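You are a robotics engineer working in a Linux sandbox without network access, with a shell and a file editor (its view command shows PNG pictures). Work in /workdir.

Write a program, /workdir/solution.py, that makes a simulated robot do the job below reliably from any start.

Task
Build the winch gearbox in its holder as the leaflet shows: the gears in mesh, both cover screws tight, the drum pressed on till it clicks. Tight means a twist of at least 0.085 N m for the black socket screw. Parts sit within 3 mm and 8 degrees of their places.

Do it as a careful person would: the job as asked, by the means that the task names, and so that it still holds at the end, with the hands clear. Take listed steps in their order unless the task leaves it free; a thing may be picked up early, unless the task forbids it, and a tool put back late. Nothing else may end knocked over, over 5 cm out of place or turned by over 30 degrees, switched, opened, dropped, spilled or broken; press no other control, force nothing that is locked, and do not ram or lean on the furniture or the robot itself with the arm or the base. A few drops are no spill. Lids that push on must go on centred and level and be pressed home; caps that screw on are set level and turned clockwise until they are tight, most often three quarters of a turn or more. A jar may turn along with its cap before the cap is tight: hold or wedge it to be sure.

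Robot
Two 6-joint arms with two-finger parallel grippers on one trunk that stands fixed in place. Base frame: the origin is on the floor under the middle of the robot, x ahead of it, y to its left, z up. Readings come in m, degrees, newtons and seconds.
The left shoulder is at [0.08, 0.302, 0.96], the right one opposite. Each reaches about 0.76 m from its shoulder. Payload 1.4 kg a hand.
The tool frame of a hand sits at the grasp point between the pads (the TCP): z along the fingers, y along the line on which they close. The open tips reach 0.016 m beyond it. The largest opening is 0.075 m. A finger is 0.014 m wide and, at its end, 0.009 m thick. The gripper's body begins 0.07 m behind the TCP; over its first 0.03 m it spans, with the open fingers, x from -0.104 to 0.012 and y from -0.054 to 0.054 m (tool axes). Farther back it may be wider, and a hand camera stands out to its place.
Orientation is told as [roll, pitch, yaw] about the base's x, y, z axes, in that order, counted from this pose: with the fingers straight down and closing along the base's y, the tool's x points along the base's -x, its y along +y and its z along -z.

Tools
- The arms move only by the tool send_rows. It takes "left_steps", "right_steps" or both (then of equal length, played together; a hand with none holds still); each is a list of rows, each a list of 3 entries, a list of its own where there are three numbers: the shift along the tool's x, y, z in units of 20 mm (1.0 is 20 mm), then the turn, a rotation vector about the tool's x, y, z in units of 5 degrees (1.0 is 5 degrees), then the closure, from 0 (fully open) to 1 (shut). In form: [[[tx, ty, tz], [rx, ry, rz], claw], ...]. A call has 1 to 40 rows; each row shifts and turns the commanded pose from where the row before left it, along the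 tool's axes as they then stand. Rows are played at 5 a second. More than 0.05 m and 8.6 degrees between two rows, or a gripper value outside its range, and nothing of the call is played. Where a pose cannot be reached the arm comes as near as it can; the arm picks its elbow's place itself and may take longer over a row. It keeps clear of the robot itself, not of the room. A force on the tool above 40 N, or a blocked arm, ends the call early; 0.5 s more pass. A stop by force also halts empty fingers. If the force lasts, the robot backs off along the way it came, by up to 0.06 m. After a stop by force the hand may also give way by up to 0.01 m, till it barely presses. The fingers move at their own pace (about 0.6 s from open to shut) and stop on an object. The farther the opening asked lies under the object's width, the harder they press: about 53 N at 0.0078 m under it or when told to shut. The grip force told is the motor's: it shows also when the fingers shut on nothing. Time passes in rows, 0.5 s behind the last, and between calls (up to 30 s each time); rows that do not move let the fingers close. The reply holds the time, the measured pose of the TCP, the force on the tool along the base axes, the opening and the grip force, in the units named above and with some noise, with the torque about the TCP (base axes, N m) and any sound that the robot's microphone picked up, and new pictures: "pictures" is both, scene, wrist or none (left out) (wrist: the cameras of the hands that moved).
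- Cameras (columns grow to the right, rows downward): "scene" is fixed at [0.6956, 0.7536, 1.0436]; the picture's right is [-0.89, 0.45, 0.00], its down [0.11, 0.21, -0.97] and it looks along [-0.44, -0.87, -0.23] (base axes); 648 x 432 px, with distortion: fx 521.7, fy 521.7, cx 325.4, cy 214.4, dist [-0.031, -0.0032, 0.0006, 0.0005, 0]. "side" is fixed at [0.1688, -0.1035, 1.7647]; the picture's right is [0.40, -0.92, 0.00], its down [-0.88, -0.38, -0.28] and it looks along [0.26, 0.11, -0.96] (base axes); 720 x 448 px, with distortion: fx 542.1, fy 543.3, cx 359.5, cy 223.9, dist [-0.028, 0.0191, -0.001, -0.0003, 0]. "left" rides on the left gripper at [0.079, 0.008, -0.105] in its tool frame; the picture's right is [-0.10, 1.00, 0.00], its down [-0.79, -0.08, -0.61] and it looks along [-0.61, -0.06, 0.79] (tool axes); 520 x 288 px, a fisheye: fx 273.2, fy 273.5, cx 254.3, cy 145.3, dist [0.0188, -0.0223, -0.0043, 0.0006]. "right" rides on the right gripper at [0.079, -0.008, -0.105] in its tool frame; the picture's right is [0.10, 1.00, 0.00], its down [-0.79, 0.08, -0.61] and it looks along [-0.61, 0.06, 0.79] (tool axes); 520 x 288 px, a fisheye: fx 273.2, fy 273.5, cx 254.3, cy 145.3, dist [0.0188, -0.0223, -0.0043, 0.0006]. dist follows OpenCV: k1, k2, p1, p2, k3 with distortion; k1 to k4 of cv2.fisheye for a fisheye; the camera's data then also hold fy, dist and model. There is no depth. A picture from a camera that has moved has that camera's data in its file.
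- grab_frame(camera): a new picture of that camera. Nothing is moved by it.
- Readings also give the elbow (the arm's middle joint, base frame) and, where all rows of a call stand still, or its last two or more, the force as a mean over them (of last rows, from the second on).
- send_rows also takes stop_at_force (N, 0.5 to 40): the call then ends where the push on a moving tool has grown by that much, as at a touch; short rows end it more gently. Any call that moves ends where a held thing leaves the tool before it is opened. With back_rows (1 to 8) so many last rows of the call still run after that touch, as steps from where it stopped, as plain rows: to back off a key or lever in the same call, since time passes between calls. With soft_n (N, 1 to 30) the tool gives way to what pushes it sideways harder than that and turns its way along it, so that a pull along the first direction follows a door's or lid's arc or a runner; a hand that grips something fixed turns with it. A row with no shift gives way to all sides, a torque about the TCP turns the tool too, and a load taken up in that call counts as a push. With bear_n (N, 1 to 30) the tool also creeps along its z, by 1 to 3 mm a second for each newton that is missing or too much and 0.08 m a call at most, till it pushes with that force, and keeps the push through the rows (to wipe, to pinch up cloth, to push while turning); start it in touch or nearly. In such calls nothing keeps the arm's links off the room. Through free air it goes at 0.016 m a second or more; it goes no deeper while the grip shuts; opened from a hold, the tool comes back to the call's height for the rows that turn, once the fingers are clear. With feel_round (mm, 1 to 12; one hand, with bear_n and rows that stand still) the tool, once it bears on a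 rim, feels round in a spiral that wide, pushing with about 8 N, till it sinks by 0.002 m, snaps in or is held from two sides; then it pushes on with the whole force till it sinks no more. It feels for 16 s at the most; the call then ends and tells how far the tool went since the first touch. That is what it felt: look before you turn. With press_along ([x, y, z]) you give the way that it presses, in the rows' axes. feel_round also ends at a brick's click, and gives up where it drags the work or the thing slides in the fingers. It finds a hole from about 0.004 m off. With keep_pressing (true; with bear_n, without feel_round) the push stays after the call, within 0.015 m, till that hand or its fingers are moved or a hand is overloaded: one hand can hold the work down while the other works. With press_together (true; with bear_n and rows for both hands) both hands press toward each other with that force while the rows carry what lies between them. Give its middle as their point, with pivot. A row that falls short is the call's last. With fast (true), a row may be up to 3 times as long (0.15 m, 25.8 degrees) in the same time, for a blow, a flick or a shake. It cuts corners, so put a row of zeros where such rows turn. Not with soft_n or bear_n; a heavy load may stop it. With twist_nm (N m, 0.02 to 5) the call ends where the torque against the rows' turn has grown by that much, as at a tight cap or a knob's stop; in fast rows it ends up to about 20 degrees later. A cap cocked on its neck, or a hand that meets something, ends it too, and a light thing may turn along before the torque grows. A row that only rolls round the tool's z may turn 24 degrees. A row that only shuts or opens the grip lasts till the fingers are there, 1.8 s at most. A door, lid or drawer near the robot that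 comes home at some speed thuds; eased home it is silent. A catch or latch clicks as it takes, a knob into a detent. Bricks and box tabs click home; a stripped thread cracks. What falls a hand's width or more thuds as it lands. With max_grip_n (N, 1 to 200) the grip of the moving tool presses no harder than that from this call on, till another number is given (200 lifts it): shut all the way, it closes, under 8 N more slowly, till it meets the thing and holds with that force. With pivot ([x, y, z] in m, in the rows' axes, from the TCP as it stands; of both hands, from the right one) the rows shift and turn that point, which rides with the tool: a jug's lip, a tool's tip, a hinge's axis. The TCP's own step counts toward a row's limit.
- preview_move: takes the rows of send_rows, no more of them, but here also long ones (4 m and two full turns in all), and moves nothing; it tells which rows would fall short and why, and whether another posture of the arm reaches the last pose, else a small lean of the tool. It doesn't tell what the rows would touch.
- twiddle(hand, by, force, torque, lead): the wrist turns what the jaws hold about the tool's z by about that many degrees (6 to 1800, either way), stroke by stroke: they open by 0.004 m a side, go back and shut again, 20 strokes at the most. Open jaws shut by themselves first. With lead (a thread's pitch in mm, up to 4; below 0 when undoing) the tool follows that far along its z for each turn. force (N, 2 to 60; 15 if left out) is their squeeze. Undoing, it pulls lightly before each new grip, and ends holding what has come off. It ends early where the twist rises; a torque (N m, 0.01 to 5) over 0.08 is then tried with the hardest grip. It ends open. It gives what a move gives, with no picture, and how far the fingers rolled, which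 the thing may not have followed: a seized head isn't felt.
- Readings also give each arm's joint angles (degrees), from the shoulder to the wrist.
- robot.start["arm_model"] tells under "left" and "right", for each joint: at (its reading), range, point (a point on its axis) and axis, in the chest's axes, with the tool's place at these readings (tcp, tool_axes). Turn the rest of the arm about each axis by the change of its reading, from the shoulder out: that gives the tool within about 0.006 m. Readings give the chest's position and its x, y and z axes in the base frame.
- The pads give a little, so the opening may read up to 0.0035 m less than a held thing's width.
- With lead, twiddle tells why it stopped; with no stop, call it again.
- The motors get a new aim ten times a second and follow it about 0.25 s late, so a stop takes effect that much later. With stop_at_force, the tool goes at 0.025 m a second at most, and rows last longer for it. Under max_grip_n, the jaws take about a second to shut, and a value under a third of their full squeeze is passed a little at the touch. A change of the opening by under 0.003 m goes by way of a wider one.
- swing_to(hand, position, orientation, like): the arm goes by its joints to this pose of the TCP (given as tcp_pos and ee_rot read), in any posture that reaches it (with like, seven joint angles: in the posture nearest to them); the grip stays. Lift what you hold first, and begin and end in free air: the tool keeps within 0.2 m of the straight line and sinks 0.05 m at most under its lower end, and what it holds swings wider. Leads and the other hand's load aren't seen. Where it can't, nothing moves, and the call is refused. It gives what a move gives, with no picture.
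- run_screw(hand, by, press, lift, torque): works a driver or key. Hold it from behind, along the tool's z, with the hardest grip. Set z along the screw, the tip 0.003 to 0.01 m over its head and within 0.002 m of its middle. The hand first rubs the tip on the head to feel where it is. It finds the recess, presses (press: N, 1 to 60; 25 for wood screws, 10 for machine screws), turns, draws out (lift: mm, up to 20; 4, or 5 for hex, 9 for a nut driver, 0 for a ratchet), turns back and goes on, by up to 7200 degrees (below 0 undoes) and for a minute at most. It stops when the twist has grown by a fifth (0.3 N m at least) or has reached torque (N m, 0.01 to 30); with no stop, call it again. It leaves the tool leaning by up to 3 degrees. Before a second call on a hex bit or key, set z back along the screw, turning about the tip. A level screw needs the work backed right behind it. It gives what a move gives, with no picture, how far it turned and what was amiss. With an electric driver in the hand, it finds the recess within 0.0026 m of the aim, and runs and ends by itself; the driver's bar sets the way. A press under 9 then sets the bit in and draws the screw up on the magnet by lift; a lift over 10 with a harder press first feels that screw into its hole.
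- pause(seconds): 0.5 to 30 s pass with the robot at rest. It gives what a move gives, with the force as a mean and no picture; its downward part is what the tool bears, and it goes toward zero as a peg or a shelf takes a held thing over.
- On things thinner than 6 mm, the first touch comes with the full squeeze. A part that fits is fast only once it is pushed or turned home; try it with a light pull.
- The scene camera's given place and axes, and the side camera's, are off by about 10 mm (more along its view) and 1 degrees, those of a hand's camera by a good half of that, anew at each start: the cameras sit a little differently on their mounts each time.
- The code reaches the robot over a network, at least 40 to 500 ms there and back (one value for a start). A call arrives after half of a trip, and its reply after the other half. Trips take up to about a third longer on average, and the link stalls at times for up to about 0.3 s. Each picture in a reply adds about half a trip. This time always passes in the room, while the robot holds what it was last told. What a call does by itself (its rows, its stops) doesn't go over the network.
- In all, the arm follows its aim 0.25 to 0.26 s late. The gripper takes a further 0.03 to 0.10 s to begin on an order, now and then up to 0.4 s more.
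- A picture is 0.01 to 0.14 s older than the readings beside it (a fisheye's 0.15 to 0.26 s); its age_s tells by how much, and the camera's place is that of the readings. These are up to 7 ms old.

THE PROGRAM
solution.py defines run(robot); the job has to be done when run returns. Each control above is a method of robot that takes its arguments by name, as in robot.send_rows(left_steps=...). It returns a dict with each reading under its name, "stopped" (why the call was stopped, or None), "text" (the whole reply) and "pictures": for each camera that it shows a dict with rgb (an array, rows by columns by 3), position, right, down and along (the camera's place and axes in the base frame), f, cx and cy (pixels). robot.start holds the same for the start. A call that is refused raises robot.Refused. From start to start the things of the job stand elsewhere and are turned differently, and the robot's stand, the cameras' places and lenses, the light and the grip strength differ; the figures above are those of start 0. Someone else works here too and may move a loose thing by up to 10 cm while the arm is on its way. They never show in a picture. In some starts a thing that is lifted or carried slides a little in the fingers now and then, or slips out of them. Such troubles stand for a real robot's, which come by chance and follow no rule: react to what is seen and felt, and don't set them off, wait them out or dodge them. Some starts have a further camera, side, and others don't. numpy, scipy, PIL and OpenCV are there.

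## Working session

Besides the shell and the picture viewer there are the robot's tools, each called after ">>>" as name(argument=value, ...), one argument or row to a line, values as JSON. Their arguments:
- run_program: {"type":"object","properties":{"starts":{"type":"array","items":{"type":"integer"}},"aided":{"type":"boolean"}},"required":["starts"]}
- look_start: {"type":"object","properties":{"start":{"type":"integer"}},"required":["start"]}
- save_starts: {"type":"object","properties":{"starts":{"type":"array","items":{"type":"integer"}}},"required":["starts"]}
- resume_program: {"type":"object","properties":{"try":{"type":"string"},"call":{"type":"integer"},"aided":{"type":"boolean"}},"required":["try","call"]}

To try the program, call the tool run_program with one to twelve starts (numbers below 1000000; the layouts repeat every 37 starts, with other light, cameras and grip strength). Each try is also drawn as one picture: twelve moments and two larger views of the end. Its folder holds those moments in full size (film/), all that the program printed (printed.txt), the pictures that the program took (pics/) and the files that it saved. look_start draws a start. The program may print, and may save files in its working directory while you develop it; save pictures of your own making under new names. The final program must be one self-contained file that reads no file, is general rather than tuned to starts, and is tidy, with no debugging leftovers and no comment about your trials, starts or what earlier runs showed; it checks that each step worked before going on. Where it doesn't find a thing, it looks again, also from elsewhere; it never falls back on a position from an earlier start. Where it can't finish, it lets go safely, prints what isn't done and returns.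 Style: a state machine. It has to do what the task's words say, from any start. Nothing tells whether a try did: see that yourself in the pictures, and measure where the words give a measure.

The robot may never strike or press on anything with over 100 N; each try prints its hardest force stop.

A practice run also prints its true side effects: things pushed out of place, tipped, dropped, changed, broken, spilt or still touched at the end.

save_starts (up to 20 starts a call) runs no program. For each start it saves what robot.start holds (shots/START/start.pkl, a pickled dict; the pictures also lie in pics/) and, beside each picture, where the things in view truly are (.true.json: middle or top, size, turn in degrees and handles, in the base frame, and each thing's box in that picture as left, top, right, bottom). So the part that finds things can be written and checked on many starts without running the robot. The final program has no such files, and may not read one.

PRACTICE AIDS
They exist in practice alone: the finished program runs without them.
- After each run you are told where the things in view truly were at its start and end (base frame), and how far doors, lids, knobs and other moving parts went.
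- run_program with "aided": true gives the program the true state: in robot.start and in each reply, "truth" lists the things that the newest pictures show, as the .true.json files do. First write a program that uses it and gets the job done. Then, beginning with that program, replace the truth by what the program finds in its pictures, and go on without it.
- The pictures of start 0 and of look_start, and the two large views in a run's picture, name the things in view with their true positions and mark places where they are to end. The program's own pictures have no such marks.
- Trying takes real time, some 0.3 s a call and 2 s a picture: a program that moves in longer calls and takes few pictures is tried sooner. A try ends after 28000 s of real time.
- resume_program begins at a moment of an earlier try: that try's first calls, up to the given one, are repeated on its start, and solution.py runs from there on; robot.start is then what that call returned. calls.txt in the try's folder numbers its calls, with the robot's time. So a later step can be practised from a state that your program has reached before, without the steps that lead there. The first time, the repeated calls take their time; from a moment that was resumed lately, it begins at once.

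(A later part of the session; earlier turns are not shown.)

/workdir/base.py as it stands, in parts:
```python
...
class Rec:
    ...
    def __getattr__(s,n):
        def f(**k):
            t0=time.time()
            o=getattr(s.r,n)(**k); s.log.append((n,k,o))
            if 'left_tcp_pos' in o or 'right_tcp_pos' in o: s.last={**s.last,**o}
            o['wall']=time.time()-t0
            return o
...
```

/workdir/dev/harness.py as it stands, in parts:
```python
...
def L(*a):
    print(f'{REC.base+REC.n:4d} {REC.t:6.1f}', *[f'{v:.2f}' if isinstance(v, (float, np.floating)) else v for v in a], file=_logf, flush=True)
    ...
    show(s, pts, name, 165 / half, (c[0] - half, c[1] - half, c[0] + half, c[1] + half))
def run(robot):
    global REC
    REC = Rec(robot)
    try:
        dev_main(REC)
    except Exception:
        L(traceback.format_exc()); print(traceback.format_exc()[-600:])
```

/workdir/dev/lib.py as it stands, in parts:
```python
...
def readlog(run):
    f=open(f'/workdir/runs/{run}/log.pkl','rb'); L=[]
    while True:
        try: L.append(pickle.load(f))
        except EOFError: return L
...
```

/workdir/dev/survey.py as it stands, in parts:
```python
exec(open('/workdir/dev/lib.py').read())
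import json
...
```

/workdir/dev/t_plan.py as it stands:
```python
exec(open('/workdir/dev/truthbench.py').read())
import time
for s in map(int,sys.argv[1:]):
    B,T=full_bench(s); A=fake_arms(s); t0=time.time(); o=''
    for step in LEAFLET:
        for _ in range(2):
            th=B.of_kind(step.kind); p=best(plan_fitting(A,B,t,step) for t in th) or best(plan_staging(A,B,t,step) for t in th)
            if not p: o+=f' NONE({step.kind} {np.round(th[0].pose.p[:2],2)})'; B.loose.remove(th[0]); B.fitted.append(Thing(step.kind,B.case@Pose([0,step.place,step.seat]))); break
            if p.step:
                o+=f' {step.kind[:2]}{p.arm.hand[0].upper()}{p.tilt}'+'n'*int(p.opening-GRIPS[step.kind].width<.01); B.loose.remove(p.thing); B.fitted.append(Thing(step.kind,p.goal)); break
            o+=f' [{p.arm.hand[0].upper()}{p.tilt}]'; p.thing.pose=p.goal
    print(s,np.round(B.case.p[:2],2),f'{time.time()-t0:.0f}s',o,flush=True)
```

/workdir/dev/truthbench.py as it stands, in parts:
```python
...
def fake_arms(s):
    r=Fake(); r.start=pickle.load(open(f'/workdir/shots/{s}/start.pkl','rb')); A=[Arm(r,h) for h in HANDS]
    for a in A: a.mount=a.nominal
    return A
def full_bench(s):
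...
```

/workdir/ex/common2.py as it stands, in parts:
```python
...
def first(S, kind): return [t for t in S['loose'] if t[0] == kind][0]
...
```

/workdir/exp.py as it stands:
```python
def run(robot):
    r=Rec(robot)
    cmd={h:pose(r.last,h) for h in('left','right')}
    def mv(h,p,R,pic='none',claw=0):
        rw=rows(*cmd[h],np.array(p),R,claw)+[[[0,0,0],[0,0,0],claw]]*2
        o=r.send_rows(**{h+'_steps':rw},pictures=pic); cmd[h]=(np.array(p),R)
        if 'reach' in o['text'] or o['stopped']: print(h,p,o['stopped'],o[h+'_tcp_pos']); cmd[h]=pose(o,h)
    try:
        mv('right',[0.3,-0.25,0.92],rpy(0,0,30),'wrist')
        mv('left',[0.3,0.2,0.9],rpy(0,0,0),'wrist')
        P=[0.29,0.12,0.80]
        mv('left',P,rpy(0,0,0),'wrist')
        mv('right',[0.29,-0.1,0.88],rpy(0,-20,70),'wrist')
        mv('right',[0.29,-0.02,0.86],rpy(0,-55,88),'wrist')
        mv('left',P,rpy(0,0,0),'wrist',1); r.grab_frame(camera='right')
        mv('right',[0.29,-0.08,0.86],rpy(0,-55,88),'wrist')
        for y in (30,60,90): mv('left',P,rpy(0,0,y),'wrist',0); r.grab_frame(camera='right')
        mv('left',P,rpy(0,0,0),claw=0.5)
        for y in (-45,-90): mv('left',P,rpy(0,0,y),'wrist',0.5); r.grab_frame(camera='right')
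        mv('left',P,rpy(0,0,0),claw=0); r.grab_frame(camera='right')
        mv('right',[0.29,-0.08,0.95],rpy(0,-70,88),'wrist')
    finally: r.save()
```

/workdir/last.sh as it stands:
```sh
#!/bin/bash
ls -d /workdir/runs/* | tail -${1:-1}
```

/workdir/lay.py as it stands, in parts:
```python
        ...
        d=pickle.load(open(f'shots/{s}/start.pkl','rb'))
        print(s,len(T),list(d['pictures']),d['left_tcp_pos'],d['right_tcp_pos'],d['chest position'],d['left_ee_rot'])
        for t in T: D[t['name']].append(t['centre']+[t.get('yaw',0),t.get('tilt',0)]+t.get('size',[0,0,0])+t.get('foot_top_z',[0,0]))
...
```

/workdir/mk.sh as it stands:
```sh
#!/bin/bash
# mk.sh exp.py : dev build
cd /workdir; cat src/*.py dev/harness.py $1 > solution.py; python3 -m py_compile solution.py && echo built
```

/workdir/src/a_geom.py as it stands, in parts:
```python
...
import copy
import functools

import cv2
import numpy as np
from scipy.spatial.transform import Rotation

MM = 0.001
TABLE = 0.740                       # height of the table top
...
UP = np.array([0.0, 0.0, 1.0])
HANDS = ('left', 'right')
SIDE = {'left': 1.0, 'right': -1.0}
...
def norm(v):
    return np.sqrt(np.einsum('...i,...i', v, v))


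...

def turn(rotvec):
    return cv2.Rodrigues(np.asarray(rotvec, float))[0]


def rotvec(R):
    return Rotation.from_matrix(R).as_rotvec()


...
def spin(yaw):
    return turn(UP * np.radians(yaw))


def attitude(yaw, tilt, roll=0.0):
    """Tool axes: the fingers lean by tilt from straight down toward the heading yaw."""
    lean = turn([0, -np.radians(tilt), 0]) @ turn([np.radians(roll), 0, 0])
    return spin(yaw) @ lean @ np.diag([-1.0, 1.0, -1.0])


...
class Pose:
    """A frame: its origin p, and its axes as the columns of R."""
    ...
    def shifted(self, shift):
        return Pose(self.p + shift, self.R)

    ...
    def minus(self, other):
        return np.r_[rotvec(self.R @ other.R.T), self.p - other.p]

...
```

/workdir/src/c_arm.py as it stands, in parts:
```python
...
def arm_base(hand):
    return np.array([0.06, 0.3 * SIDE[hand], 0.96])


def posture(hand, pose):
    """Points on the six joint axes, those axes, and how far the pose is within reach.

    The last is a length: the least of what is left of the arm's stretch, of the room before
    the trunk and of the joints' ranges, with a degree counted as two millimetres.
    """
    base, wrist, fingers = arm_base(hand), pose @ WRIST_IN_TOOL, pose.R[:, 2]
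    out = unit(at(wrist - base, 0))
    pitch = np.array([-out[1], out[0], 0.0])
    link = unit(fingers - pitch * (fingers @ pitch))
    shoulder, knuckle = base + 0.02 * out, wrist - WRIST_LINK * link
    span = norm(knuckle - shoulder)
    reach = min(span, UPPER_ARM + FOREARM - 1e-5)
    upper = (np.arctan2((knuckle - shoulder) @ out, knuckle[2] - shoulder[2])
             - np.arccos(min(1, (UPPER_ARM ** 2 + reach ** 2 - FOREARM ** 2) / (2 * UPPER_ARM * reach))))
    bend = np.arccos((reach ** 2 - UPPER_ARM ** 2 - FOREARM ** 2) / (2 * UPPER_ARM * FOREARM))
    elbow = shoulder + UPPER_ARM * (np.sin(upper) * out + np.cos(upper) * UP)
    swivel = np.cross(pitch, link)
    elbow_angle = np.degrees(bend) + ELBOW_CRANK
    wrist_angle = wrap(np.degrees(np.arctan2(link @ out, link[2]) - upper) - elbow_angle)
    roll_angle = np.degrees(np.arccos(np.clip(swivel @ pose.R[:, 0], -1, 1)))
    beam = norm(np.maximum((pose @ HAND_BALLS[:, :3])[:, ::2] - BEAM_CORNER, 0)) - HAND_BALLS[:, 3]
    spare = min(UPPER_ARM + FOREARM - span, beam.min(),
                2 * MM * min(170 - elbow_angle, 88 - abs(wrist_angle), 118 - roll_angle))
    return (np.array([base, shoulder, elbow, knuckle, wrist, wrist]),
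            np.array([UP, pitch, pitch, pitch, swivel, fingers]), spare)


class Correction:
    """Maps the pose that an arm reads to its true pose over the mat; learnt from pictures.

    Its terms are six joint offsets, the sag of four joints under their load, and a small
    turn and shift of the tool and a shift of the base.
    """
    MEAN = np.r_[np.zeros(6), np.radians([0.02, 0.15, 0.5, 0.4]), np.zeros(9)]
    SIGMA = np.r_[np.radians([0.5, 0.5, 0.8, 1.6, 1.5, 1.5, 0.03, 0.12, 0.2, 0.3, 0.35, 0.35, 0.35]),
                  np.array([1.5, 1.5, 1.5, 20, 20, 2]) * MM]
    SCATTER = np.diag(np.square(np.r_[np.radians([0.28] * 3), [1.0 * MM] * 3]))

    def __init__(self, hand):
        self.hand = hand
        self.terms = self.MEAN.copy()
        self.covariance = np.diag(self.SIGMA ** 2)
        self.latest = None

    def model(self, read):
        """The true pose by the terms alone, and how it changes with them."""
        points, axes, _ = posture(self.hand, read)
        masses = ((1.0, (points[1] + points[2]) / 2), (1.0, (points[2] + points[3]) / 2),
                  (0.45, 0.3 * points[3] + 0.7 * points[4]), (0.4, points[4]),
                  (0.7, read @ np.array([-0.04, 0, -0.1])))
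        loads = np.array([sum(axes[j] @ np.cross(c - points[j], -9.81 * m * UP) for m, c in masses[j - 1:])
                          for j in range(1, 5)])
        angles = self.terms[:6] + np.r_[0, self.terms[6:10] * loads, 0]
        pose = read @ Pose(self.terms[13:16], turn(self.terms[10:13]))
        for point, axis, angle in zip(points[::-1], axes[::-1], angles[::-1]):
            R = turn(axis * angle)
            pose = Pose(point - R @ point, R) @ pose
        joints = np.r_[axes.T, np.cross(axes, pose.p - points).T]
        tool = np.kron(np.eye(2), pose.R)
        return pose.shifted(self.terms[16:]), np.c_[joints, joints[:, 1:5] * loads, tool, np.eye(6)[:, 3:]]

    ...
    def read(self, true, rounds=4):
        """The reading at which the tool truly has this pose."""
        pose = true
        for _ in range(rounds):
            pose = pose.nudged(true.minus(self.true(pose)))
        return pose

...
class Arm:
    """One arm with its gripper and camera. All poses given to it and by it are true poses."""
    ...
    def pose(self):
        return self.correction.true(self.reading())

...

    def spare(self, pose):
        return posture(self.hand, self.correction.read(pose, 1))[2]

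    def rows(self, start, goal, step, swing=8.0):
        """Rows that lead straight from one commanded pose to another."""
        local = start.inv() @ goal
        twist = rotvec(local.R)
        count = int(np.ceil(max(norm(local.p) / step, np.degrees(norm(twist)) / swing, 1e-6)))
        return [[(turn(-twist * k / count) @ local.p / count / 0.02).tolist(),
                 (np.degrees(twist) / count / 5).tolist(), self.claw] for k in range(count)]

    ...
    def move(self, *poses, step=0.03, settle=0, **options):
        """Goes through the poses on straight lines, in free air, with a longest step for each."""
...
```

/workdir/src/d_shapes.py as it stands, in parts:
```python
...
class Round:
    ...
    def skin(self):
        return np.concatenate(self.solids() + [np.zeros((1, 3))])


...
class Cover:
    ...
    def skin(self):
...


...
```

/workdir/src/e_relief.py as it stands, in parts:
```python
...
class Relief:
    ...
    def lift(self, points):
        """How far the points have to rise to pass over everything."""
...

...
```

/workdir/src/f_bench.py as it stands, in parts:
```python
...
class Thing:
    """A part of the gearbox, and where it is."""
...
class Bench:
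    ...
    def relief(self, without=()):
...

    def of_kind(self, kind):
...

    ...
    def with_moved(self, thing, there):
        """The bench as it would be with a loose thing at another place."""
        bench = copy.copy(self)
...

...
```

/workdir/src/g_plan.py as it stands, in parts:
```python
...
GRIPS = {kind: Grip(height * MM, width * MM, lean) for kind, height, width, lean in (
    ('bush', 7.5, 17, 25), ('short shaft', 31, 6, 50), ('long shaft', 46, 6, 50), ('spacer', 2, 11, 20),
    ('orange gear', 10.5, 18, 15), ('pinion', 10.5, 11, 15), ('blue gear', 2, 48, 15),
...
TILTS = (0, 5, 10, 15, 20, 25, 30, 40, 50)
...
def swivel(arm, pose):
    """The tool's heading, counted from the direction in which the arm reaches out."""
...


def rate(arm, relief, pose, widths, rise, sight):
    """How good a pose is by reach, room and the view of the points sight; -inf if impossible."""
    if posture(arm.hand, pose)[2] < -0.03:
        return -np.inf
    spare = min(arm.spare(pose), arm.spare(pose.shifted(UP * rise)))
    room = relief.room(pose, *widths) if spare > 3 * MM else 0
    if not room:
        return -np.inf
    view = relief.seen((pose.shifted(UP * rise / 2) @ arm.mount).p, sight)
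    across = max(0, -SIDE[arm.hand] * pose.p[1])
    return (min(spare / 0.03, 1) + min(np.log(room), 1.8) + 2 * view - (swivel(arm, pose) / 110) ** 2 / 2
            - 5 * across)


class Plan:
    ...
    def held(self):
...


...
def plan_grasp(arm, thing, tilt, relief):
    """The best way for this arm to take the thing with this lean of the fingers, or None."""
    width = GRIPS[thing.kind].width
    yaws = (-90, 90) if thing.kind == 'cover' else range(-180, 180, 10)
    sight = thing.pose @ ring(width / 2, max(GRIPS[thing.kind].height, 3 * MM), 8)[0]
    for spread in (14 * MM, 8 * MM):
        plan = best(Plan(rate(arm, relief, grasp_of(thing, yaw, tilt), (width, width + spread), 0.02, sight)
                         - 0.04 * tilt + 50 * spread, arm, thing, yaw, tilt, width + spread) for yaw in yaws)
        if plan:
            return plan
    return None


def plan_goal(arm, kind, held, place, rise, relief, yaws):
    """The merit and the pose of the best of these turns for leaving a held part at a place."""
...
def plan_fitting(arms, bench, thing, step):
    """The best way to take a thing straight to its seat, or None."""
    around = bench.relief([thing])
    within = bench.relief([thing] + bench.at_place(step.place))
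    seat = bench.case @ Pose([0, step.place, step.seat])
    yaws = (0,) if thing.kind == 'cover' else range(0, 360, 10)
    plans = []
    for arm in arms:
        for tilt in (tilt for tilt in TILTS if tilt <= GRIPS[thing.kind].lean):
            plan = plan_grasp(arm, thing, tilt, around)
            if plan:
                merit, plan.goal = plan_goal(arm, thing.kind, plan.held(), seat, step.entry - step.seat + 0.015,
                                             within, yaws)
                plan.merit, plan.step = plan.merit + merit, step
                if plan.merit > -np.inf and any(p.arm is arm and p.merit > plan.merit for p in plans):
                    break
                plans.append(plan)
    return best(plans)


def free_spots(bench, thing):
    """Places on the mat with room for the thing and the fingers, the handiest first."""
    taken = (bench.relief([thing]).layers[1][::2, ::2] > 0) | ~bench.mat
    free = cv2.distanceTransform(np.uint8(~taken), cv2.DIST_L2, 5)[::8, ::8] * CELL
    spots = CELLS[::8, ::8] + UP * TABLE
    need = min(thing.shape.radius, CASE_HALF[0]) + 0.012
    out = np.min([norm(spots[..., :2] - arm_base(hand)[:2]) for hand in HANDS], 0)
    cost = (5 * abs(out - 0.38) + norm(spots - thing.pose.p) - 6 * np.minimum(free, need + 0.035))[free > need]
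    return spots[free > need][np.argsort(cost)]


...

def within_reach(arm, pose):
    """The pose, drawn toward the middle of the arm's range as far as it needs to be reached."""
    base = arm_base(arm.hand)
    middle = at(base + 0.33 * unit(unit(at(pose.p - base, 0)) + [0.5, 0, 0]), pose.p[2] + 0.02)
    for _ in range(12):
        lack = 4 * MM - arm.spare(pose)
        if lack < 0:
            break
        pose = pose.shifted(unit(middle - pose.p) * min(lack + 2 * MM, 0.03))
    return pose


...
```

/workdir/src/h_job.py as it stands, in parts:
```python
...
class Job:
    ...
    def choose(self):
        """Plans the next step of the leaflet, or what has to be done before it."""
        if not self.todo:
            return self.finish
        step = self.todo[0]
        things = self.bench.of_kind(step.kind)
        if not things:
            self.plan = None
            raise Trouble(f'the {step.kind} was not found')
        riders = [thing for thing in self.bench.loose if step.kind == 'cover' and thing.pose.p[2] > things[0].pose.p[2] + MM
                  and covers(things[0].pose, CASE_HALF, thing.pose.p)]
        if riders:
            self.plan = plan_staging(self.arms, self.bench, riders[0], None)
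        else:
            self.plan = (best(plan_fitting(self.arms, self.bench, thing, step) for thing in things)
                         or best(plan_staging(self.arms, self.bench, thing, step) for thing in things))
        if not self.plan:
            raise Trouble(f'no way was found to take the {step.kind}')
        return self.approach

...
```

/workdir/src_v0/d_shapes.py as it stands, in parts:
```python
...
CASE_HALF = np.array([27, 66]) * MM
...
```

```bash
cd /workdir && pkill -f t_plan; cat > /tmp/t3.py <<'EOF'
exec(open('/workdir/dev/truthbench.py').read())
import time,cProfile
B,T=full_bench(0); A=fake_arms(0)
t0=time.time(); B.relief(); print(time.time()-t0,flush=True)
cProfile.run("p=plan_fitting(A,B,B.of_kind('bush')[0],LEAFLET[0])",sort='cumtime')
EOF
timeout 100 python3 /tmp/t3.py 2>&1 | head -30
```

```text
0.057729482650756836
         2356790 function calls (2352659 primitive calls) in 7.254 seconds

   Ordered by: cumulative time

   ncalls  tottime  percall  cumtime  percall filename:lineno(function)
        1    0.000    0.000    7.253    7.253 {built-in method builtins.exec}
        1    0.001    0.001    7.253    7.253 <string>:1(<module>)
        1    0.001    0.001    7.252    7.252 src:1330(plan_fitting)
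  4176/45    0.005    0.000    7.117    0.158 {built-in method builtins.max}
      864    0.026    0.000    6.912    0.008 src:1275(rate)
     1134    0.012    0.000    5.499    0.005 src:542(spare)
     1134    0.013    0.000    4.789    0.004 src:481(read)
       12    0.000    0.000    4.642    0.387 src:1308(plan_grasp)
       17    0.000    0.000    4.638    0.273 src:1304(best)
      170    0.002    0.000    4.638    0.027 src:1305(<genexpr>)
      592    0.009    0.000    4.636    0.008 src:1314(<genexpr>)
     1134    0.011    0.000    4.041    0.004 src:473(true)
     1134    0.281    0.000    4.029    0.004 src:456(model)
    20142    0.869    0.000    2.601    0.000 numeric.py:1556(cross)
        8    0.002    0.000    2.490    0.311 src:1321(plan_goal)
      296    0.003    0.000    2.478    0.008 src:1326(<genexpr>)
     4536    0.028    0.000    2.168    0.000 {built-in method builtins.sum}
    20412    0.234    0.000    2.140    0.000 src:462(<genexpr>)
     3132    0.518    0.000    1.736    0.001 src:411(posture)
    60426    0.430    0.000    1.561    0.000 numeric.py:1482(moveaxis)
   125388    0.643    0.000    0.960    0.000 numeric.py:1420(normalize_axis_tuple)
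      347    0.093    0.000    0.837    0.002 src:896(room)
     1134    0.035    0.000    0.643    0.001 src:94(minus)
     1241    0.440    0.000    0.633    0.001 src:891(under)
```

```bash
cd /workdir && python3 - <<'EOF'
p='src/a_geom.py'; s=open(p).read()
s=s.replace("from scipy.spatial.transform import Rotation\n","")
s=s.replace("    return Rotation.from_matrix(R).as_rotvec()","    return cv2.Rodrigues(R)[0].ravel()")
s=s.replace('''def turn(rotvec):''','''def cross(a, b):
    return a.take(NEXT, -1) * b.take(LAST, -1) - a.take(LAST, -1) * b.take(NEXT, -1)


def turn(rotvec):''').replace("HANDS = (","NEXT, LAST = np.array([1, 2, 0]), np.array([2, 0, 1])\nHANDS = (")
s=s.replace("np.sqrt(np.einsum('...i,...i', v, v))","np.sqrt(np.square(v).sum(-1))").replace("np.r_[rotvec(self.R @ other.R.T), self.p - other.p]","np.concatenate([rotvec(self.R @ other.R.T), self.p - other.p])")
open(p,'w').write(s)
for p in ('src/b_shot.py','src/c_arm.py','src/d_shapes.py'):
    s=open(p).read().replace('np.cross(','cross('); open(p,'w').write(s)
p='src/c_arm.py'; s=open(p).read()
old=s[s.index("        masses = (("):s.index("        angles = self.terms[:6]")]
s=s.replace(old,'''        centres = np.array([(points[1] + points[2]) / 2, (points[2] + points[3]) / 2,
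                            0.3 * points[3] + 0.7 * points[4], points[4], read @ np.array([-0.04, 0, -0.1])])
        moments = (cross(UP, axes[1:5, None]) * (centres - points[1:5, None])).sum(2)
        loads = -9.81 * np.triu(moments) @ self.MASSES
''')
s=s.replace("    SCATTER = np.diag(","    MASSES = np.array([1.0, 1.0, 0.45, 0.4, 0.7])\n    SCATTER = np.diag(")
s=s.replace('''    def spare(self, pose):
        return posture(self.hand, self.correction.read(pose, 1))[2]''','''    def spare(self, pose, rise=0.0):
        """How far a pose is within reach, and the one so much above it."""
        read = self.correction.read(pose, 1)
        return min(posture(self.hand, read.shifted(UP * z))[2] for z in {0.0, rise})''')
open(p,'w').write(s)
p='src/g_plan.py'; s=open(p).read()
s=s.replace('''    if posture(arm.hand, pose)[2] < -0.03:
        return -np.inf
    spare = min(arm.spare(pose), arm.spare(pose.shifted(UP * rise)))''','''    if abs(swivel(arm, pose)) > 125 or posture(arm.hand, pose)[2] < -0.025:
        return -np.inf
    spare = arm.spare(pose, rise)''')
s=s.replace("range(-180, 180, 10)","range(-180, 180, 12)").replace("range(0, 360, 10)","range(0, 360, 12)")
open(p,'w').write(s)
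EOF
python3 - <<'EOF'
import numpy as np
a=np.random.rand(3);c=np.random.rand(3);U=np.array([0,0,1.])
print(a@np.cross(c,U), np.cross(U,a)@c)
EOF
timeout 100 python3 /tmp/t3.py 2>&1 | head -24; nproc; uptime
```

```text
-0.1306675673988718 -0.1306675673988718
0.044013261795043945
         303876 function calls (298549 primitive calls) in 1.928 seconds

   Ordered by: cumulative time

   ncalls  tottime  percall  cumtime  percall filename:lineno(function)
        1    0.000    0.000    1.928    1.928 {built-in method builtins.exec}
        1    0.001    0.001    1.928    1.928 <string>:1(<module>)
        1    0.001    0.001    1.926    1.926 src:1336(plan_fitting)
  1940/45    0.003    0.000    1.805    0.040 {built-in method builtins.max}
      720    0.016    0.000    1.671    0.002 src:1281(rate)
       12    0.000    0.000    1.271    0.106 src:1314(plan_grasp)
       17    0.000    0.000    1.268    0.075 src:1310(best)
      145    0.001    0.000    1.267    0.009 src:1311(<genexpr>)
      496    0.006    0.000    1.266    0.003 src:1320(<genexpr>)
      429    0.004    0.000    0.842    0.002 src:546(spare)
      292    0.067    0.000    0.598    0.002 src:902(room)
      429    0.004    0.000    0.576    0.001 src:485(read)
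        8    0.001    0.000    0.545    0.068 src:1327(plan_goal)
      248    0.002    0.000    0.536    0.002 src:1332(<genexpr>)
      429    0.002    0.000    0.523    0.001 src:477(true)
      429    0.091    0.000    0.521    0.001 src:461(model)
     1789    0.212    0.000    0.496    0.000 src:415(posture)
     1039    0.321    0.000    0.452    0.000 src:897(under)
2
 11:49:13 up  4:13,  0 users,  load average: 1.15, 1.68, 1.21
```

```bash
cd /workdir && export OMP_NUM_THREADS=1 OPENBLAS_NUM_THREADS=1; (timeout 400 python3 dev/t_plan.py $(seq 0 2 36) > /tmp/p0.txt 2>&1 &) ; timeout 400 python3 dev/t_plan.py $(seq 1 2 35) > /tmp/p1.txt 2>&1; sleep 3; sort -n /tmp/p0.txt /tmp/p1.txt
```

```text
0 [0.34 0.06] 286s  NONE(bush [0.33 0.18]) NONE(bush [0.23 0.  ]) NONE(bush [0.54 0.31]) shL0 shL0 loL0 spL20 [R40] orR5 piL0 blL0 coR10 scL0 scL0 drR0
1 [0.38 0.  ] 295s  NONE(bush [ 0.29 -0.14]) NONE(bush [0.38 0.19]) NONE(bush [ 0.57 -0.12]) shL0 shL0 loL0 spL0 orL0 piL15 blR0 coR0 scL0 scL20 drL0
```

```bash
cd /workdir && pkill -f t_plan; python3 - <<'EOF'
p='src/g_plan.py'; s=open(p).read()
s=s.replace("('bush', 7.5, 17, 25)","('bush', 8.4, 17, 25)")
old=s[s.index("def free_spots"):s.index("def within_reach")]
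s=s.replace(old,'''def free_spots(bench, thing, relief):
    """Some places on the mat with room for the thing and the fingers, the handiest first."""
    taken = (relief.layers[1][::2, ::2] > 0) | ~bench.mat
    free = cv2.distanceTransform(np.uint8(~taken), cv2.DIST_L2, 5)[::4, ::4] * CELL
    spots = CELLS[::4, ::4] + UP * TABLE
    need = min(thing.shape.radius, CASE_HALF[0]) + 0.012
    out = np.min([norm(spots[..., :2] - arm_base(hand)[:2]) for hand in HANDS], 0)
    cost = 3 * abs(out - 0.4) + norm(spots - thing.pose.p) - 6 * np.minimum(free, need + 0.035)
    kept = []
    for spot in spots[free > need][np.argsort(cost[free > need])]:
        if len(kept) < 14 and all(norm(spot - other) > 0.03 for other in kept):
            kept.append(spot)
    return kept


def plans_aside(arms, bench, thing):
    """Ways to set a thing down on a free place of the mat."""
    relief = bench.relief([thing])
    plans = filter(None, (plan_grasp(arm, thing, tilt, relief) for arm in arms for tilt in TILTS))
    spots = free_spots(bench, thing, relief)
    for plan in sorted(plans, key=lambda plan: -plan.merit)[:3]:
        for spot in spots:
            yaws = [yaw for yaw in range(-180, 180, 15) if relief.lift(Pose(spot, spin(yaw)) @ thing.shape.skin()) <= 0]
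            if yaws:
                merit, plan.goal = plan_goal(plan.arm, thing.kind, plan.held(), Pose(spot), 0.02, relief, yaws)
                if merit > -np.inf:
                    yield plan


def plan_staging(arms, bench, thing, step):
    """A way to set a thing down where it can be taken up again for its step, or None."""
    for plan in itertools.islice(plans_aside(arms, bench, thing), 8):
        there = Thing(thing.kind, plan.goal)
        if plan_fitting(arms, bench.with_moved(thing, there), there, step):
            return plan
    return None


''')
open(p,'w').write(s)
p='src/a_geom.py'; s=open(p).read().replace("import functools\n","import functools\nimport itertools\n"); open(p,'w').write(s)
p='src/h_job.py'; s=open(p).read().replace("plan_staging(self.arms, self.bench, riders[0], None)","next(plans_aside(self.arms, self.bench, riders[0]), None)"); open(p,'w').write(s)
EOF
export OMP_NUM_THREADS=1 OPENBLAS_NUM_THREADS=1; (timeout 500 python3 dev/t_plan.py $(seq 0 2 36) > /tmp/p0.txt 2>&1 &) ; timeout 500 python3 dev/t_plan.py $(seq 1 2 35) > /tmp/p1.txt 2>&1; sleep 3; sort -n /tmp/p0.txt /tmp/p1.txt
```

```text
0 [0.34 0.06] 11s  buL0 buL0 buR0 shL0 shL0 loL0 spL20 [R40] orR5 piL0 blL0 coR10 scL0 scL0 drR0
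1 [0.38 0.  ] 11s  buL0 buR0 buR20 shL0 shL0 loL0 spL0 orL0 piL15 blR0 coR0 scL0 scL20 drL0
2 [ 0.33 -0.05] 11s  buL0 buL0 buR0 shL0 shL0 loL0 spR20 orR0 piL15 blR0 coR0 scL0 scR0 drR0
3 [0.38 0.05] 10s  buL0 buL0 buL25 shL0 shL0 loL0 spL20 orR5 piL0 blL0 NONE(cover [ 0.59 -0.08]) scL0 scL0 drR0
4 [0.42 0.01] 14s  buL0 buL25 [R50] buL0 shL0 shL0 loL0 spR0 orL0 piL0 blR0 NONE(cover [ 0.62 -0.11]) scR0 scR0 drR0
5 [0.38 0.02] 16s  buL0 buL0 buL0 shL0 shL0 loL0 spL0 orR0 [R40] piL0 blL0 coR15 scL0 [R40] scR0 drR0
6 [ 0.33 -0.1 ] 15s  buL0 buR0 buR0 shR40 shL0 loR30 spR0 orR0 piR0 blR0 coR0 scR0 scL20 drR0
7 [ 0.3  -0.06] 17s  buL0 buR0 buL25 shL0 shL0 loL0 spL0 NONE(orange gear [ 0.19 -0.04]) piR0 blR0 coR5 scL0 scL0 drR0
8 [0.28 0.05] 16s  buL0 buL0 NONE(bush [0.2  0.06]) shL0 shL0 loL0 NONE(spacer [0.2  0.01]) orR0 piL15 blL5 coR0 scL0 scR0 drL0
9 [ 0.33 -0.13] 17s  buL0 buR0 buR25 shR25 shL0 loR25 spL20 orR0 [L25] piR0 blR0 coR0 scR0 scR0 drR0
10 [0.33 0.05] 17s  buL0 buR0 buR0 shL0 shL0 loL0 spL0 orR0 piL15 blR0 coR5 scL0 scR0 NONE(drum [0.58 0.06])
11 [0.38 0.05] 17s  buL0 buL0 buL5 shL0 shL0 loL0 spL0 orR5 piL0 blR0 coR15 scL0 scL0 [L40] drL0
12 [0.39 0.02] 16s  buL0 buL0 buL0 shL0 shL0 loL0 spL20 orR0 piR0 blR0 coR15 scL15 scR25 drR0
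13 [0.33 0.  ] 18s  buL0 buL0 buR0 shL0 shL0 loL0 spL0 orR0 piL15 [R30] blL0 coR0 scR0 scL0 drR0
14 [0.38 0.05] 15s  buL0 buL0 buL25 shL0 shL0 loL0 spL0 orL0 piL0 blR0 coR15 scL0 scL0 drR0
15 [ 0.38 -0.05] 19s  buL0 buL0 NONE(bush [ 0.63 -0.04]) shR40 shL0 loL25 spL0 orR0 piR0 blR0 coR0 scR0 [L40] scL0 drR0
16 [0.38 0.05] 20s  buL0 buL0 [L40] buL0 shL0 shL0 loL0 spR0 orR5 piL0 blR0 NONE(cover [ 0.57 -0.07]) scL0 NONE(screw [0.61 0.08]) drL0
17 [ 0.43 -0.1 ] 29s  buR0 buR0 buL25 shR40 shL25 loR30 [L20] spR0 orR0 piR10 [R30] blR0 coR0 scR0 scR5 [R50] drR0
18 [ 0.48 -0.05] 22s  buR0 buL20 NONE(bush [0.71 0.07]) shL40 shL40 loL40 spR15 [L0] orR15 piR15 blR0 NONE(cover [ 0.68 -0.16]) scL0 scR0 drR0
19 [0.38 0.  ] 16s  buL0 buR0 buR25 shL0 shL0 loL5 spL20 orL0 piR0 blR0 NONE(cover [ 0.57 -0.11]) scL0 scR0 drR0
20 [0.33 0.05] 16s  buL0 buL0 buL0 shL0 shL0 loL0 [R30] spR0 orL0 piR0 blR0 coR10 scL0 scL5 drR0
21 [0.38 0.  ] 17s  buL0 buL25 NONE(bush [0.61 0.  ]) shL0 shL0 loL0 spR20 orL0 piL15 blR0 coR15 scL0 scL0 drR0
22 [0.43 0.05] 20s  buL0 buL20 buL25 shL0 shL0 loL0 spL0 orR15 piL0 blR0 NONE(cover [ 0.58 -0.03]) scL0 scL0 drR15
23 [0.38 0.  ] 18s  buL0 buL0 buL0 shL0 shL0 loL0 spL0 orR0 piL15 blR0 coR10 scL10 scR25 drR0
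24 [0.33 0.05] 18s  buL0 buL0 buL0 shL0 shL0 loL0 spL0 orL0 piR0 blR0 coR5 scL0 scL25 drR0
25 [0.48 0.1 ] 28s  buL0 buL0 buL0 shL40 shL40 loL40 spL15 orL0 [L30] piL0 [R0] blL0 NONE(cover [ 0.63 -0.08]) scL0 scR25 drL0
26 [0.38 0.  ] 24s  buL0 buL0 buL0 shL0 shL0 loL0 spL0 orL0 [L40] piL15 blR0 coR0 scR0 scR0 drR0
27 [ 0.31 -0.1 ] 26s  buL0 buR0 buL0 shR25 shL0 loR25 spR0 orR0 [R40] piL15 blR0 coR10 scR0 scR0 drR0
28 [0.28 0.09] 20s  buL0 buL0 buL0 shL0 shL0 loL0 spL0 NONE(orange gear [0.18 0.14]) piR5 blL0 coR0 scL0 scR0 drL0
29 [0.33 0.  ] 20s  buL0 buR0 buR0 shL0 shL0 loL0 spL0 orL0 piL15 blR0 coR0 scL0 scR0 drL0
30 [0.38 0.  ] 23s  buL0 buL5 [L30] buL0 shL0 shL0 loL20 spL0 orR0 piL15 [R30] blL0 coR0 scL0 scL0 drR0
31 [ 0.37 -0.  ] 24s  buL0 buL0 buR0 shL0 shL0 loL0 spL0 orR0 piL15 blR0 NONE(cover [ 0.58 -0.13]) scL0n [R40] scL0 drL0
32 [0.33 0.05] 19s  buL0 buL0 buL0 shL0 shL0 loL0 [L25] spL0 orL0 piL15 blR0 coR15 scR0 scR0 drL0
33 [0.38 0.  ] 25s  buL0 buL0 buL0 shL25 shL0 loL25 spL20 orR0 piR0 blL0 NONE(cover [ 0.55 -0.09]) scL0 scR0 drR0
34 [0.28 0.05] 23s  buL0 buL0 buR0 shL0 shL0 loL0 spL0 orL0 [L0] piR0 blR0 coR0 scL0 scL0 drR0
35 [0.26 0.07] 26s  buL0 buR0 NONE(bush [ 0.21 -0.05]) shL0 shL0 loL0 spL0 orL0 piL15 NONE(blue gear [ 0.2  -0.12]) coR0 scR0 [R50] scR0 NONE(drum [0.18 0.14])
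36 [ 0.38 -0.05] 22s  buL0 buL0 buL25 shR30 shL5 loR25 [L40] spL0 orR0 piR0 blR0 coR15 scL0 scR0 drR0
```

```bash
cd /workdir && grep -l preview ex/*.py; cat ex/e9.py; grep -h "fall short" runs/*/log.txt | head -3 | cut -c1-600
```

```text
ex/e7.py
def dev_main(robot):
    S = restore('015_start0', 41); a, held = S['held']; R = a.pose.R; rng = np.random.default_rng(1)
    P = lambda z: S['case'] @ np.array([0, MID, z * MM - TABLE]); R = (a.pose @ held).R
    for t in range(6):
        ang = t * 1.05 + .3; off = np.array([np.cos(ang), np.sin(ang), 0]) * 1.1 * MM
        for name in 'ABCD':
            g = Pose(P(757.5) + off, R) @ held.inv(); a.move(g.shifted(UP * .003), g, step=.004); a.trim(g, .4 * MM, 2)
            a.shift(-UP * .0035, step=MM); p0 = (a.pose @ held).p; f0 = a.force
            if p0[2] > .753:
                if name == 'A': r = path(a, p0, circle(1.5, 20, 8), bear_n=4, press_along=press_axis(a))
                if name == 'B': r = path(a, p0, circle(0, 20, 8, twist=7), bear_n=4, press_along=press_axis(a))
                if name == 'C': r = path(a, p0, circle(1.5, 20, 8, drop=3))
                if name == 'D': r = path(a, p0, circle(1.2, 20, 7, drop=3, twist=5, tper=10))
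            p1 = (a.pose @ held).p; f1 = a.force
            a.shift(-UP * .002, step=MM); p2 = (a.pose @ held).p
            L(name, mm(p0 - P(756)), f0[2], '->', mm(p1 - P(756)), f1[2], mm(p2 - P(756))[2], a.force[2], 'IN' if p2[2] < .7525 else '')
            a.shift(UP * (.760 - p2[2] + .003), step=.004)
        held = see_held(a, 'bush', held); s = a.look(); S['case'], sh = align(s, case_outline, S['case'], freedom((0, 0, .5), (1, 1, 0))); L('case', mm(S['case'].p), sh)
```

```bash
cd /workdir && cat > ex/e17.py <<'EOF'
def dev_main(robot):
    a = Arm(robot, 'left'); a.claw = .6
    a.move(Pose([.33, .1, .92], attitude(0, 0)))
    first = True
    for y in (.14, -.04):
        for tilt in (-20, -10, 0, 10):
            for yaw in (20, 0, -30, -50, -75):
                s = Pose([.26, y, .758], attitude(yaw, tilt)); e = Pose([.14, y, .758], s.R)
                r0 = a.rows(a.aim, Pose([.3, y, .8], s.R), 1, 180) + a.rows(Pose([.3, y, .8], s.R), s, 1)
                r = robot.preview_move(left_steps=r0 + a.rows(s, e, .00401))
                xs = [x for x in np.arange(.26, .14, -.002) if posture('left', Pose([x, y, .758], s.R))[2] > 0]
                L(y, tilt, yaw, 'model', round(min(xs), 3) if xs else None, r['text'][:700 if first else 170].replace('\n', '|')); first = False
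EOF
sed -i 's/^def run(robot):$/def run(robot):/' dev/harness.py; ./mk.sh ex/e17.py
```

```text
built
```

>>> run_program(
  starts=[35],
)

```text
start 35: the program ran to its end; ended at 4 s after 41 calls; force stops 0; side effects: none; picture: runs/026_start35/film.png
truly, at the start (base frame, m): bronze bush middle [0.206, -0.049, 0.747], turned -13.0 degrees; short steel shaft middle [0.416, 0.329, 0.769], turned -107.0 degrees; bronze bush middle [0.245, 0.376, 0.747], turned 95.0 degrees; short steel shaft middle [0.406, 0.296, 0.769], turned -107.0 degrees; bronze bush middle [0.286, 0.186, 0.747], turned -143.0 degrees; long steel shaft middle [0.396, 0.264, 0.777], turned -107.0 degrees; black spacer middle [0.485, 0.31, 0.744], turned 163.0 degrees; orange double gear middle [0.399, 0.004, 0.749], turned 35.0 degrees; white pinion middle [0.272, 0.227, 0.749], turned -1.0 degrees; blue output gear middle [0.204, -0.124, 0.744], turned 156.0 degrees; clear gearbox cover middle [0.343, -0.154, 0.753], turned -92.0 degrees; black socket screw middle [0.216, -0.033, 0.748], turned 66.0 degrees; black socket screw middle [0.261, -0.131, 0.748], turned -53.0 degrees; red winch drum middle [0.184, 0.139, 0.751], turned 67.0 degrees; red-handled hex key middle [0.366, 0.166, 0.789], turned -107.0 degrees; cover rest middle [0.343, -0.151, 0.745], turned -92.0 degrees
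truly, at the end (base frame, m): bronze bush middle [0.206, -0.049, 0.747], turned -13.0 degrees; short steel shaft middle [0.416, 0.329, 0.769], turned -107.0 degrees; bronze bush middle [0.245, 0.376, 0.747], turned 95.0 degrees; short steel shaft middle [0.406, 0.296, 0.769], turned -107.0 degrees; bronze bush middle [0.286, 0.186, 0.747], turned -143.0 degrees; long steel shaft middle [0.396, 0.264, 0.777], turned -107.0 degrees; black spacer middle [0.485, 0.31, 0.744], turned 163.0 degrees; orange double gear middle [0.399, 0.004, 0.749], turned 35.0 degrees; white pinion middle [0.272, 0.227, 0.749], turned -1.0 degrees; blue output gear middle [0.204, -0.124, 0.744], turned 156.0 degrees; clear gearbox cover middle [0.343, -0.154, 0.753], turned -92.0 degrees; black socket screw middle [0.216, -0.033, 0.748], turned 66.0 degrees; black socket screw middle [0.261, -0.131, 0.748], turned -53.0 degrees; red winch drum middle [0.184, 0.139, 0.751], turned 67.0 degrees; red-handled hex key middle [0.366, 0.166, 0.789], turned -107.0 degrees; purple gearbox case middle [0.28, 0.05, 0.763], turned -90.0 degrees
```

```bash
cd /workdir && cat $(./last.sh)/log.txt | cut -c13-900
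```

```text
0.14 -20 20 model 0.18 left hand would fall short: row 25, 26, 27, 28, 29, 30, 31, 32 (row 25: the arm would meet the robot's body; short by 0.003 m and 0.0 degrees; no clear posture reaches the last pose from here)
0.14 -20 0 model 0.18 left hand would fall short: row 28, 29, 30, 31, 32 (row 28: the arm would meet the robot's body; short by 0.004 m and 0.0 degrees; no clear posture reaches the last pose 
0.14 -20 -30 model 0.19 left hand would fall short: row 24, 25, 26, 27, 28, 29, 30, 31, 32 (row 24: the arm would meet the robot's body; short by 0.007 m and 0.0 degrees; no clear posture reache
0.14 -20 -50 model 0.20 left hand would fall short: row 21, 22, 23, 24, 25, 26, 27, 28, 29, 30, 31, 32 (row 21: the arm would meet the robot's body; short by 0.007 m and 0.0 degrees; no clear po
0.14 -20 -75 model 0.22 left hand would fall short: row 17, 18, 19, 20, 21, 22, 23, 24, 25, 26, 27, 28, 29, 30, 31, 32 (row 17: the arm would meet the robot's body; short by 0.004 m and 0.0 degr
0.14 -10 20 model 0.19 left hand would fall short: row 24, 25, 26, 27, 28, 29, 30, 31, 32 (row 24: the arm would meet the robot's body; short by 0.006 m and 0.0 degrees; no clear posture reache
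0.14 -10 0 model 0.19 left hand would fall short: row 27, 28, 29, 30, 31, 32 (row 27: the arm would meet the robot's body; short by 0.004 m and 0.0 degrees; no clear posture reaches the last p
0.14 -10 -30 model 0.19 left hand would fall short: row 22, 23, 24, 25, 26, 27, 28, 29, 30, 31, 32 (row 22: the arm would meet the robot's body; short by 0.003 m and 0.0 degrees; no clear postur
0.14 -10 -50 model 0.20 left hand would fall short: row 20, 21, 22, 23, 24, 25, 26, 27, 28, 29, 30, 31, 32 (row 20: the arm would meet the robot's body; short by 0.006 m and 0.0 degrees; no clea
0.14 -10 -75 model 0.22 left hand would fall short: row 17, 18, 19, 20, 21, 22, 23, 24, 25, 26, 27, 28, 29, 30, 31, 32 (row 17: the arm would meet the robot's body; short by 0.006 m and 0.0 degr
0.14 0 20 model 0.23 left hand would fall short: row 22, 23, 24, 25, 26, 27, 28, 29, 30, 31, 32 (row 22: the arm would meet the robot's body; short by 0.005 m and 0.0 degrees; no clear postur
0.14 0 0 model 0.24 left hand would fall short: row 24, 25, 26, 27, 28, 29, 30, 31, 32 (row 24: the arm would meet the robot's body; short by 0.004 m and 0.0 degrees; no clear posture reache
0.14 0 -30 model 0.23 left hand would fall short: row 20, 21, 22, 23, 24, 25, 26, 27, 28, 29, 30, 31, 32 (row 20: the arm would meet the robot's body; short by 0.003 m and 0.0 degrees; no clea
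0.14 0 -50 model 0.21 left hand would fall short: row 18, 19, 20, 21, 22, 23, 24, 25, 26, 27, 28, 29, 30, 31, 32 (row 18: the arm would meet the robot's body; short by 0.005 m and 0.0 degrees;
0.14 0 -75 model 0.22 left hand would fall short: row 16, 17, 18, 19, 20, 21, 22, 23, 24, 25, 26, 27, 28, 29, 30, 31, 32 (row 16: the arm would meet the robot's body; short by 0.005 m and 0.0 
0.14 10 20 model None left hand would fall short: row 2, 3, 4, 5, 6, 7, 8, 9, 10, 11, 12, 13, 14, 15, 16, 17, 18, 19, 20, 21, 22, 23, 24, 25, 26, 27, 28, 29, 30, 31, 32 (row 2: the arm would m
0.14 10 0 model None left hand would fall short: row 2, 3, 4, 5, 6, 7, 8, 9, 10, 11, 12, 13, 14, 15, 16, 17, 18, 19, 20, 21, 22, 23, 24, 25, 26, 27, 28, 29, 30, 31, 32 (row 2: the arm would m
0.14 10 -30 model 0.26 left hand would fall short: row 2, 3, 4, 5, 6, 7, 8, 9, 10, 11, 12, 13, 14, 15, 16, 17, 18, 19, 20, 21, 22, 23, 24, 25, 26, 27, 28, 29, 30, 31, 32 (row 2: the arm would m
0.14 10 -50 model 0.24 left hand would fall short: row 8, 9, 10, 11, 12, 13, 14, 15, 16, 17, 18, 19, 20, 21, 22, 23, 24, 25, 26, 27, 28, 29, 30, 31, 32 (row 8: the arm would meet the robot's bo
0.14 10 -75 model 0.22 left hand would fall short: row 15, 16, 17, 18, 19, 20, 21, 22, 23, 24, 25, 26, 27, 28, 29, 30, 31, 32 (row 15: the arm would meet the robot's body; short by 0.006 m and 
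-0.04 -20 20 model 0.18 left hand would fall short: row 1, 2, 3, 4, 5, 6, 7, 8, 9, 10, 11, 12, 13, 14, 15, 16, 17, 18, 19, 20, 21, 22, 23, 24, 25, 26, 27, 28, 29, 30, 31, 32 (row 1: the arm woul
-0.04 -20 0 model 0.18 left hand would fall short: row 1, 2, 3, 4, 5, 6, 7, 8, 9, 10, 11, 12, 13, 14, 15, 16, 17, 18, 19, 20, 21, 22, 23, 24, 25, 26, 27, 28, 29, 30, 31, 32 (row 1: the arm woul
-0.04 -20 -30 model 0.19 left hand would fall short: row 1, 2, 3, 4, 5, 6, 7, 8, 9, 10, 11, 12, 13, 14, 15, 16, 17, 18, 19, 20, 21, 22, 23, 24, 25, 26, 27, 28, 29, 30, 31, 32 (row 1: the arm woul
-0.04 -20 -50 model 0.20 left hand would fall short: row 1, 2, 3, 4, 5, 6, 7, 8, 9, 10, 11, 12, 13, 14, 15, 16, 17, 18, 19, 20, 21, 22, 23, 24, 25, 26, 27, 28, 29, 30, 31, 32 (row 1: the arm woul
-0.04 -20 -75 model 0.22 left hand would fall short: row 1, 2, 3, 4, 5, 6, 7, 8, 9, 10, 11, 12, 13, 14, 15, 16, 17, 18, 19, 20, 21, 22, 23, 24, 25, 26, 27, 28, 29, 30, 31, 32 (row 1: the arm woul
-0.04 -10 20 model 0.19 left hand would fall short: row 1, 2, 3, 4, 5, 6, 7, 8, 9, 10, 11, 12, 13, 14, 15, 16, 17, 18, 19, 20, 21, 22, 23, 24, 25, 26, 27, 28, 29, 30, 31, 32 (row 1: the arm woul
-0.04 -10 0 model 0.19 left hand would fall short: row 1, 2, 3, 4, 5, 6, 7, 8, 9, 10, 11, 12, 13, 14, 15, 16, 17, 18, 19, 20, 21, 22, 23, 24, 25, 26, 27, 28, 29, 30, 31, 32 (row 1: the arm woul
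-0.04 -10 -30 model 0.19 left hand would fall short: row 1, 2, 3, 4, 5, 6, 7, 8, 9, 10, 11, 12, 13, 14, 15, 16, 17, 18, 19, 20, 21, 22, 23, 24, 25, 26, 27, 28, 29, 30, 31, 32 (row 1: the arm woul
-0.04 -10 -50 model 0.20 left hand would fall short: row 1, 2, 3, 4, 5, 6, 7, 8, 9, 10, 11, 12, 13, 14, 15, 16, 17, 18, 19, 20, 21, 22, 23, 24, 25, 26, 27, 28, 29, 30, 31, 32 (row 1: the arm woul
-0.04 -10 -75 model 0.22 left hand would fall short: row 1, 2, 3, 4, 5, 6, 7, 8, 9, 10, 11, 12, 13, 14, 15, 16, 17, 18, 19, 20, 21, 22, 23, 24, 25, 26, 27, 28, 29, 30, 31, 32 (row 1: the arm woul
-0.04 0 20 model 0.23 left hand would fall short: row 1, 2, 3, 4, 5, 6, 7, 8, 9, 10, 11, 12, 13, 14, 15, 16, 17, 18, 19, 20, 21, 22, 23, 24, 25, 26, 27, 28, 29, 30, 31, 32 (row 1: the arm woul
-0.04 0 0 model 0.24 left hand would fall short: row 1, 2, 3, 4, 5, 6, 7, 8, 9, 10, 11, 12, 13, 14, 15, 16, 17, 18, 19, 20, 21, 22, 23, 24, 25, 26, 27, 28, 29, 30, 31, 32 (row 1: the arm woul
-0.04 0 -30 model 0.23 left hand would fall short: row 1, 2, 3, 4, 5, 6, 7, 8, 9, 10, 11, 12, 13, 14, 15, 16, 17, 18, 19, 20, 21, 22, 23, 24, 25, 26, 27, 28, 29, 30, 31, 32 (row 1: the arm woul
-0.04 0 -50 model 0.21 left hand would fall short: row 1, 2, 3, 4, 5, 6, 7, 8, 9, 10, 11, 12, 13, 14, 15, 16, 17, 18, 19, 20, 21, 22, 23, 24, 25, 26, 27, 28, 29, 30, 31, 32 (row 1: the arm woul
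-0.04 0 -75 model 0.22 left hand would fall short: row 1, 2, 3, 4, 5, 6, 7, 8, 9, 10, 11, 12, 13, 14, 15, 16, 17, 18, 19, 20, 21, 22, 23, 24, 25, 26, 27, 28, 29, 30, 31, 32 (row 1: the arm woul
-0.04 10 20 model None left hand would fall short: row 1, 2, 3, 4, 5, 6, 7, 8, 9, 10, 11, 12, 13, 14, 15, 16, 17, 18, 19, 20, 21, 22, 23, 24, 25, 26, 27, 28, 29, 30, 31, 32 (row 1: the arm woul
-0.04 10 0 model None left hand would fall short: row 1, 2, 3, 4, 5, 6, 7, 8, 9, 10, 11, 12, 13, 14, 15, 16, 17, 18, 19, 20, 21, 22, 23, 24, 25, 26, 27, 28, 29, 30, 31, 32 (row 1: the arm woul
-0.04 10 -30 model 0.26 left hand would fall short: row 1, 2, 3, 4, 5, 6, 7, 8, 9, 10, 11, 12, 13, 14, 15, 16, 17, 18, 19, 20, 21, 22, 23, 24, 25, 26, 27, 28, 29, 30, 31, 32 (row 1: the arm woul
-0.04 10 -50 model 0.24 left hand would fall short: row 1, 2, 3, 4, 5, 6, 7, 8, 9, 10, 11, 12, 13, 14, 15, 16, 17, 18, 19, 20, 21, 22, 23, 24, 25, 26, 27, 28, 29, 30, 31, 32 (row 1: the arm woul
-0.04 10 -75 model 0.22 left hand would fall short: row 1, 2, 3, 4, 5, 6, 7, 8, 9, 10, 11, 12, 13, 14, 15, 16, 17, 18, 19, 20, 21, 22, 23, 24, 25, 26, 27, 28, 29, 30, 31, 32 (row 1: the arm woul
```

```bash
cd /workdir && python3 - <<'EOF'
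exec(open('/workdir/dev/lib.py').read())
L=readlog('026_start35')
print(L[0][2]['right_tcp_pos'],L[0][2]['chest position'])
for n,k,o in L[22:42:3]: print(o['text'][o['text'].index('('):])
EOF
```

```text
[0.3219, -0.0901, 0.9643] [-0.0001, 0.0, 0.9599]
(row 1: the arm would meet the other arm; short by 0.097 m and 15.0 degrees; no clear posture reaches the last pose from here)
(row 1: the arm would meet the other arm; short by 0.141 m and 40.0 degrees; no clear posture reaches the last pose from here)
(row 1: the arm would meet the other arm; short by 0.123 m and 7.0 degrees; no clear posture reaches the last pose from here)
(row 1: the arm would meet the other arm; short by 0.143 m and 57.0 degrees; no clear posture reaches the last pose from here)
(row 1: the arm would meet the other arm; short by 0.132 m and 21.0 degrees; no clear posture reaches the last pose from here)
(row 1: the arm would meet the other arm; short by 0.12 m and 14.0 degrees; no clear posture reaches the last pose from here)
(row 1: the arm would meet the other arm; short by 0.129 m and 35.0 degrees; no clear posture reaches the last pose from here)
```

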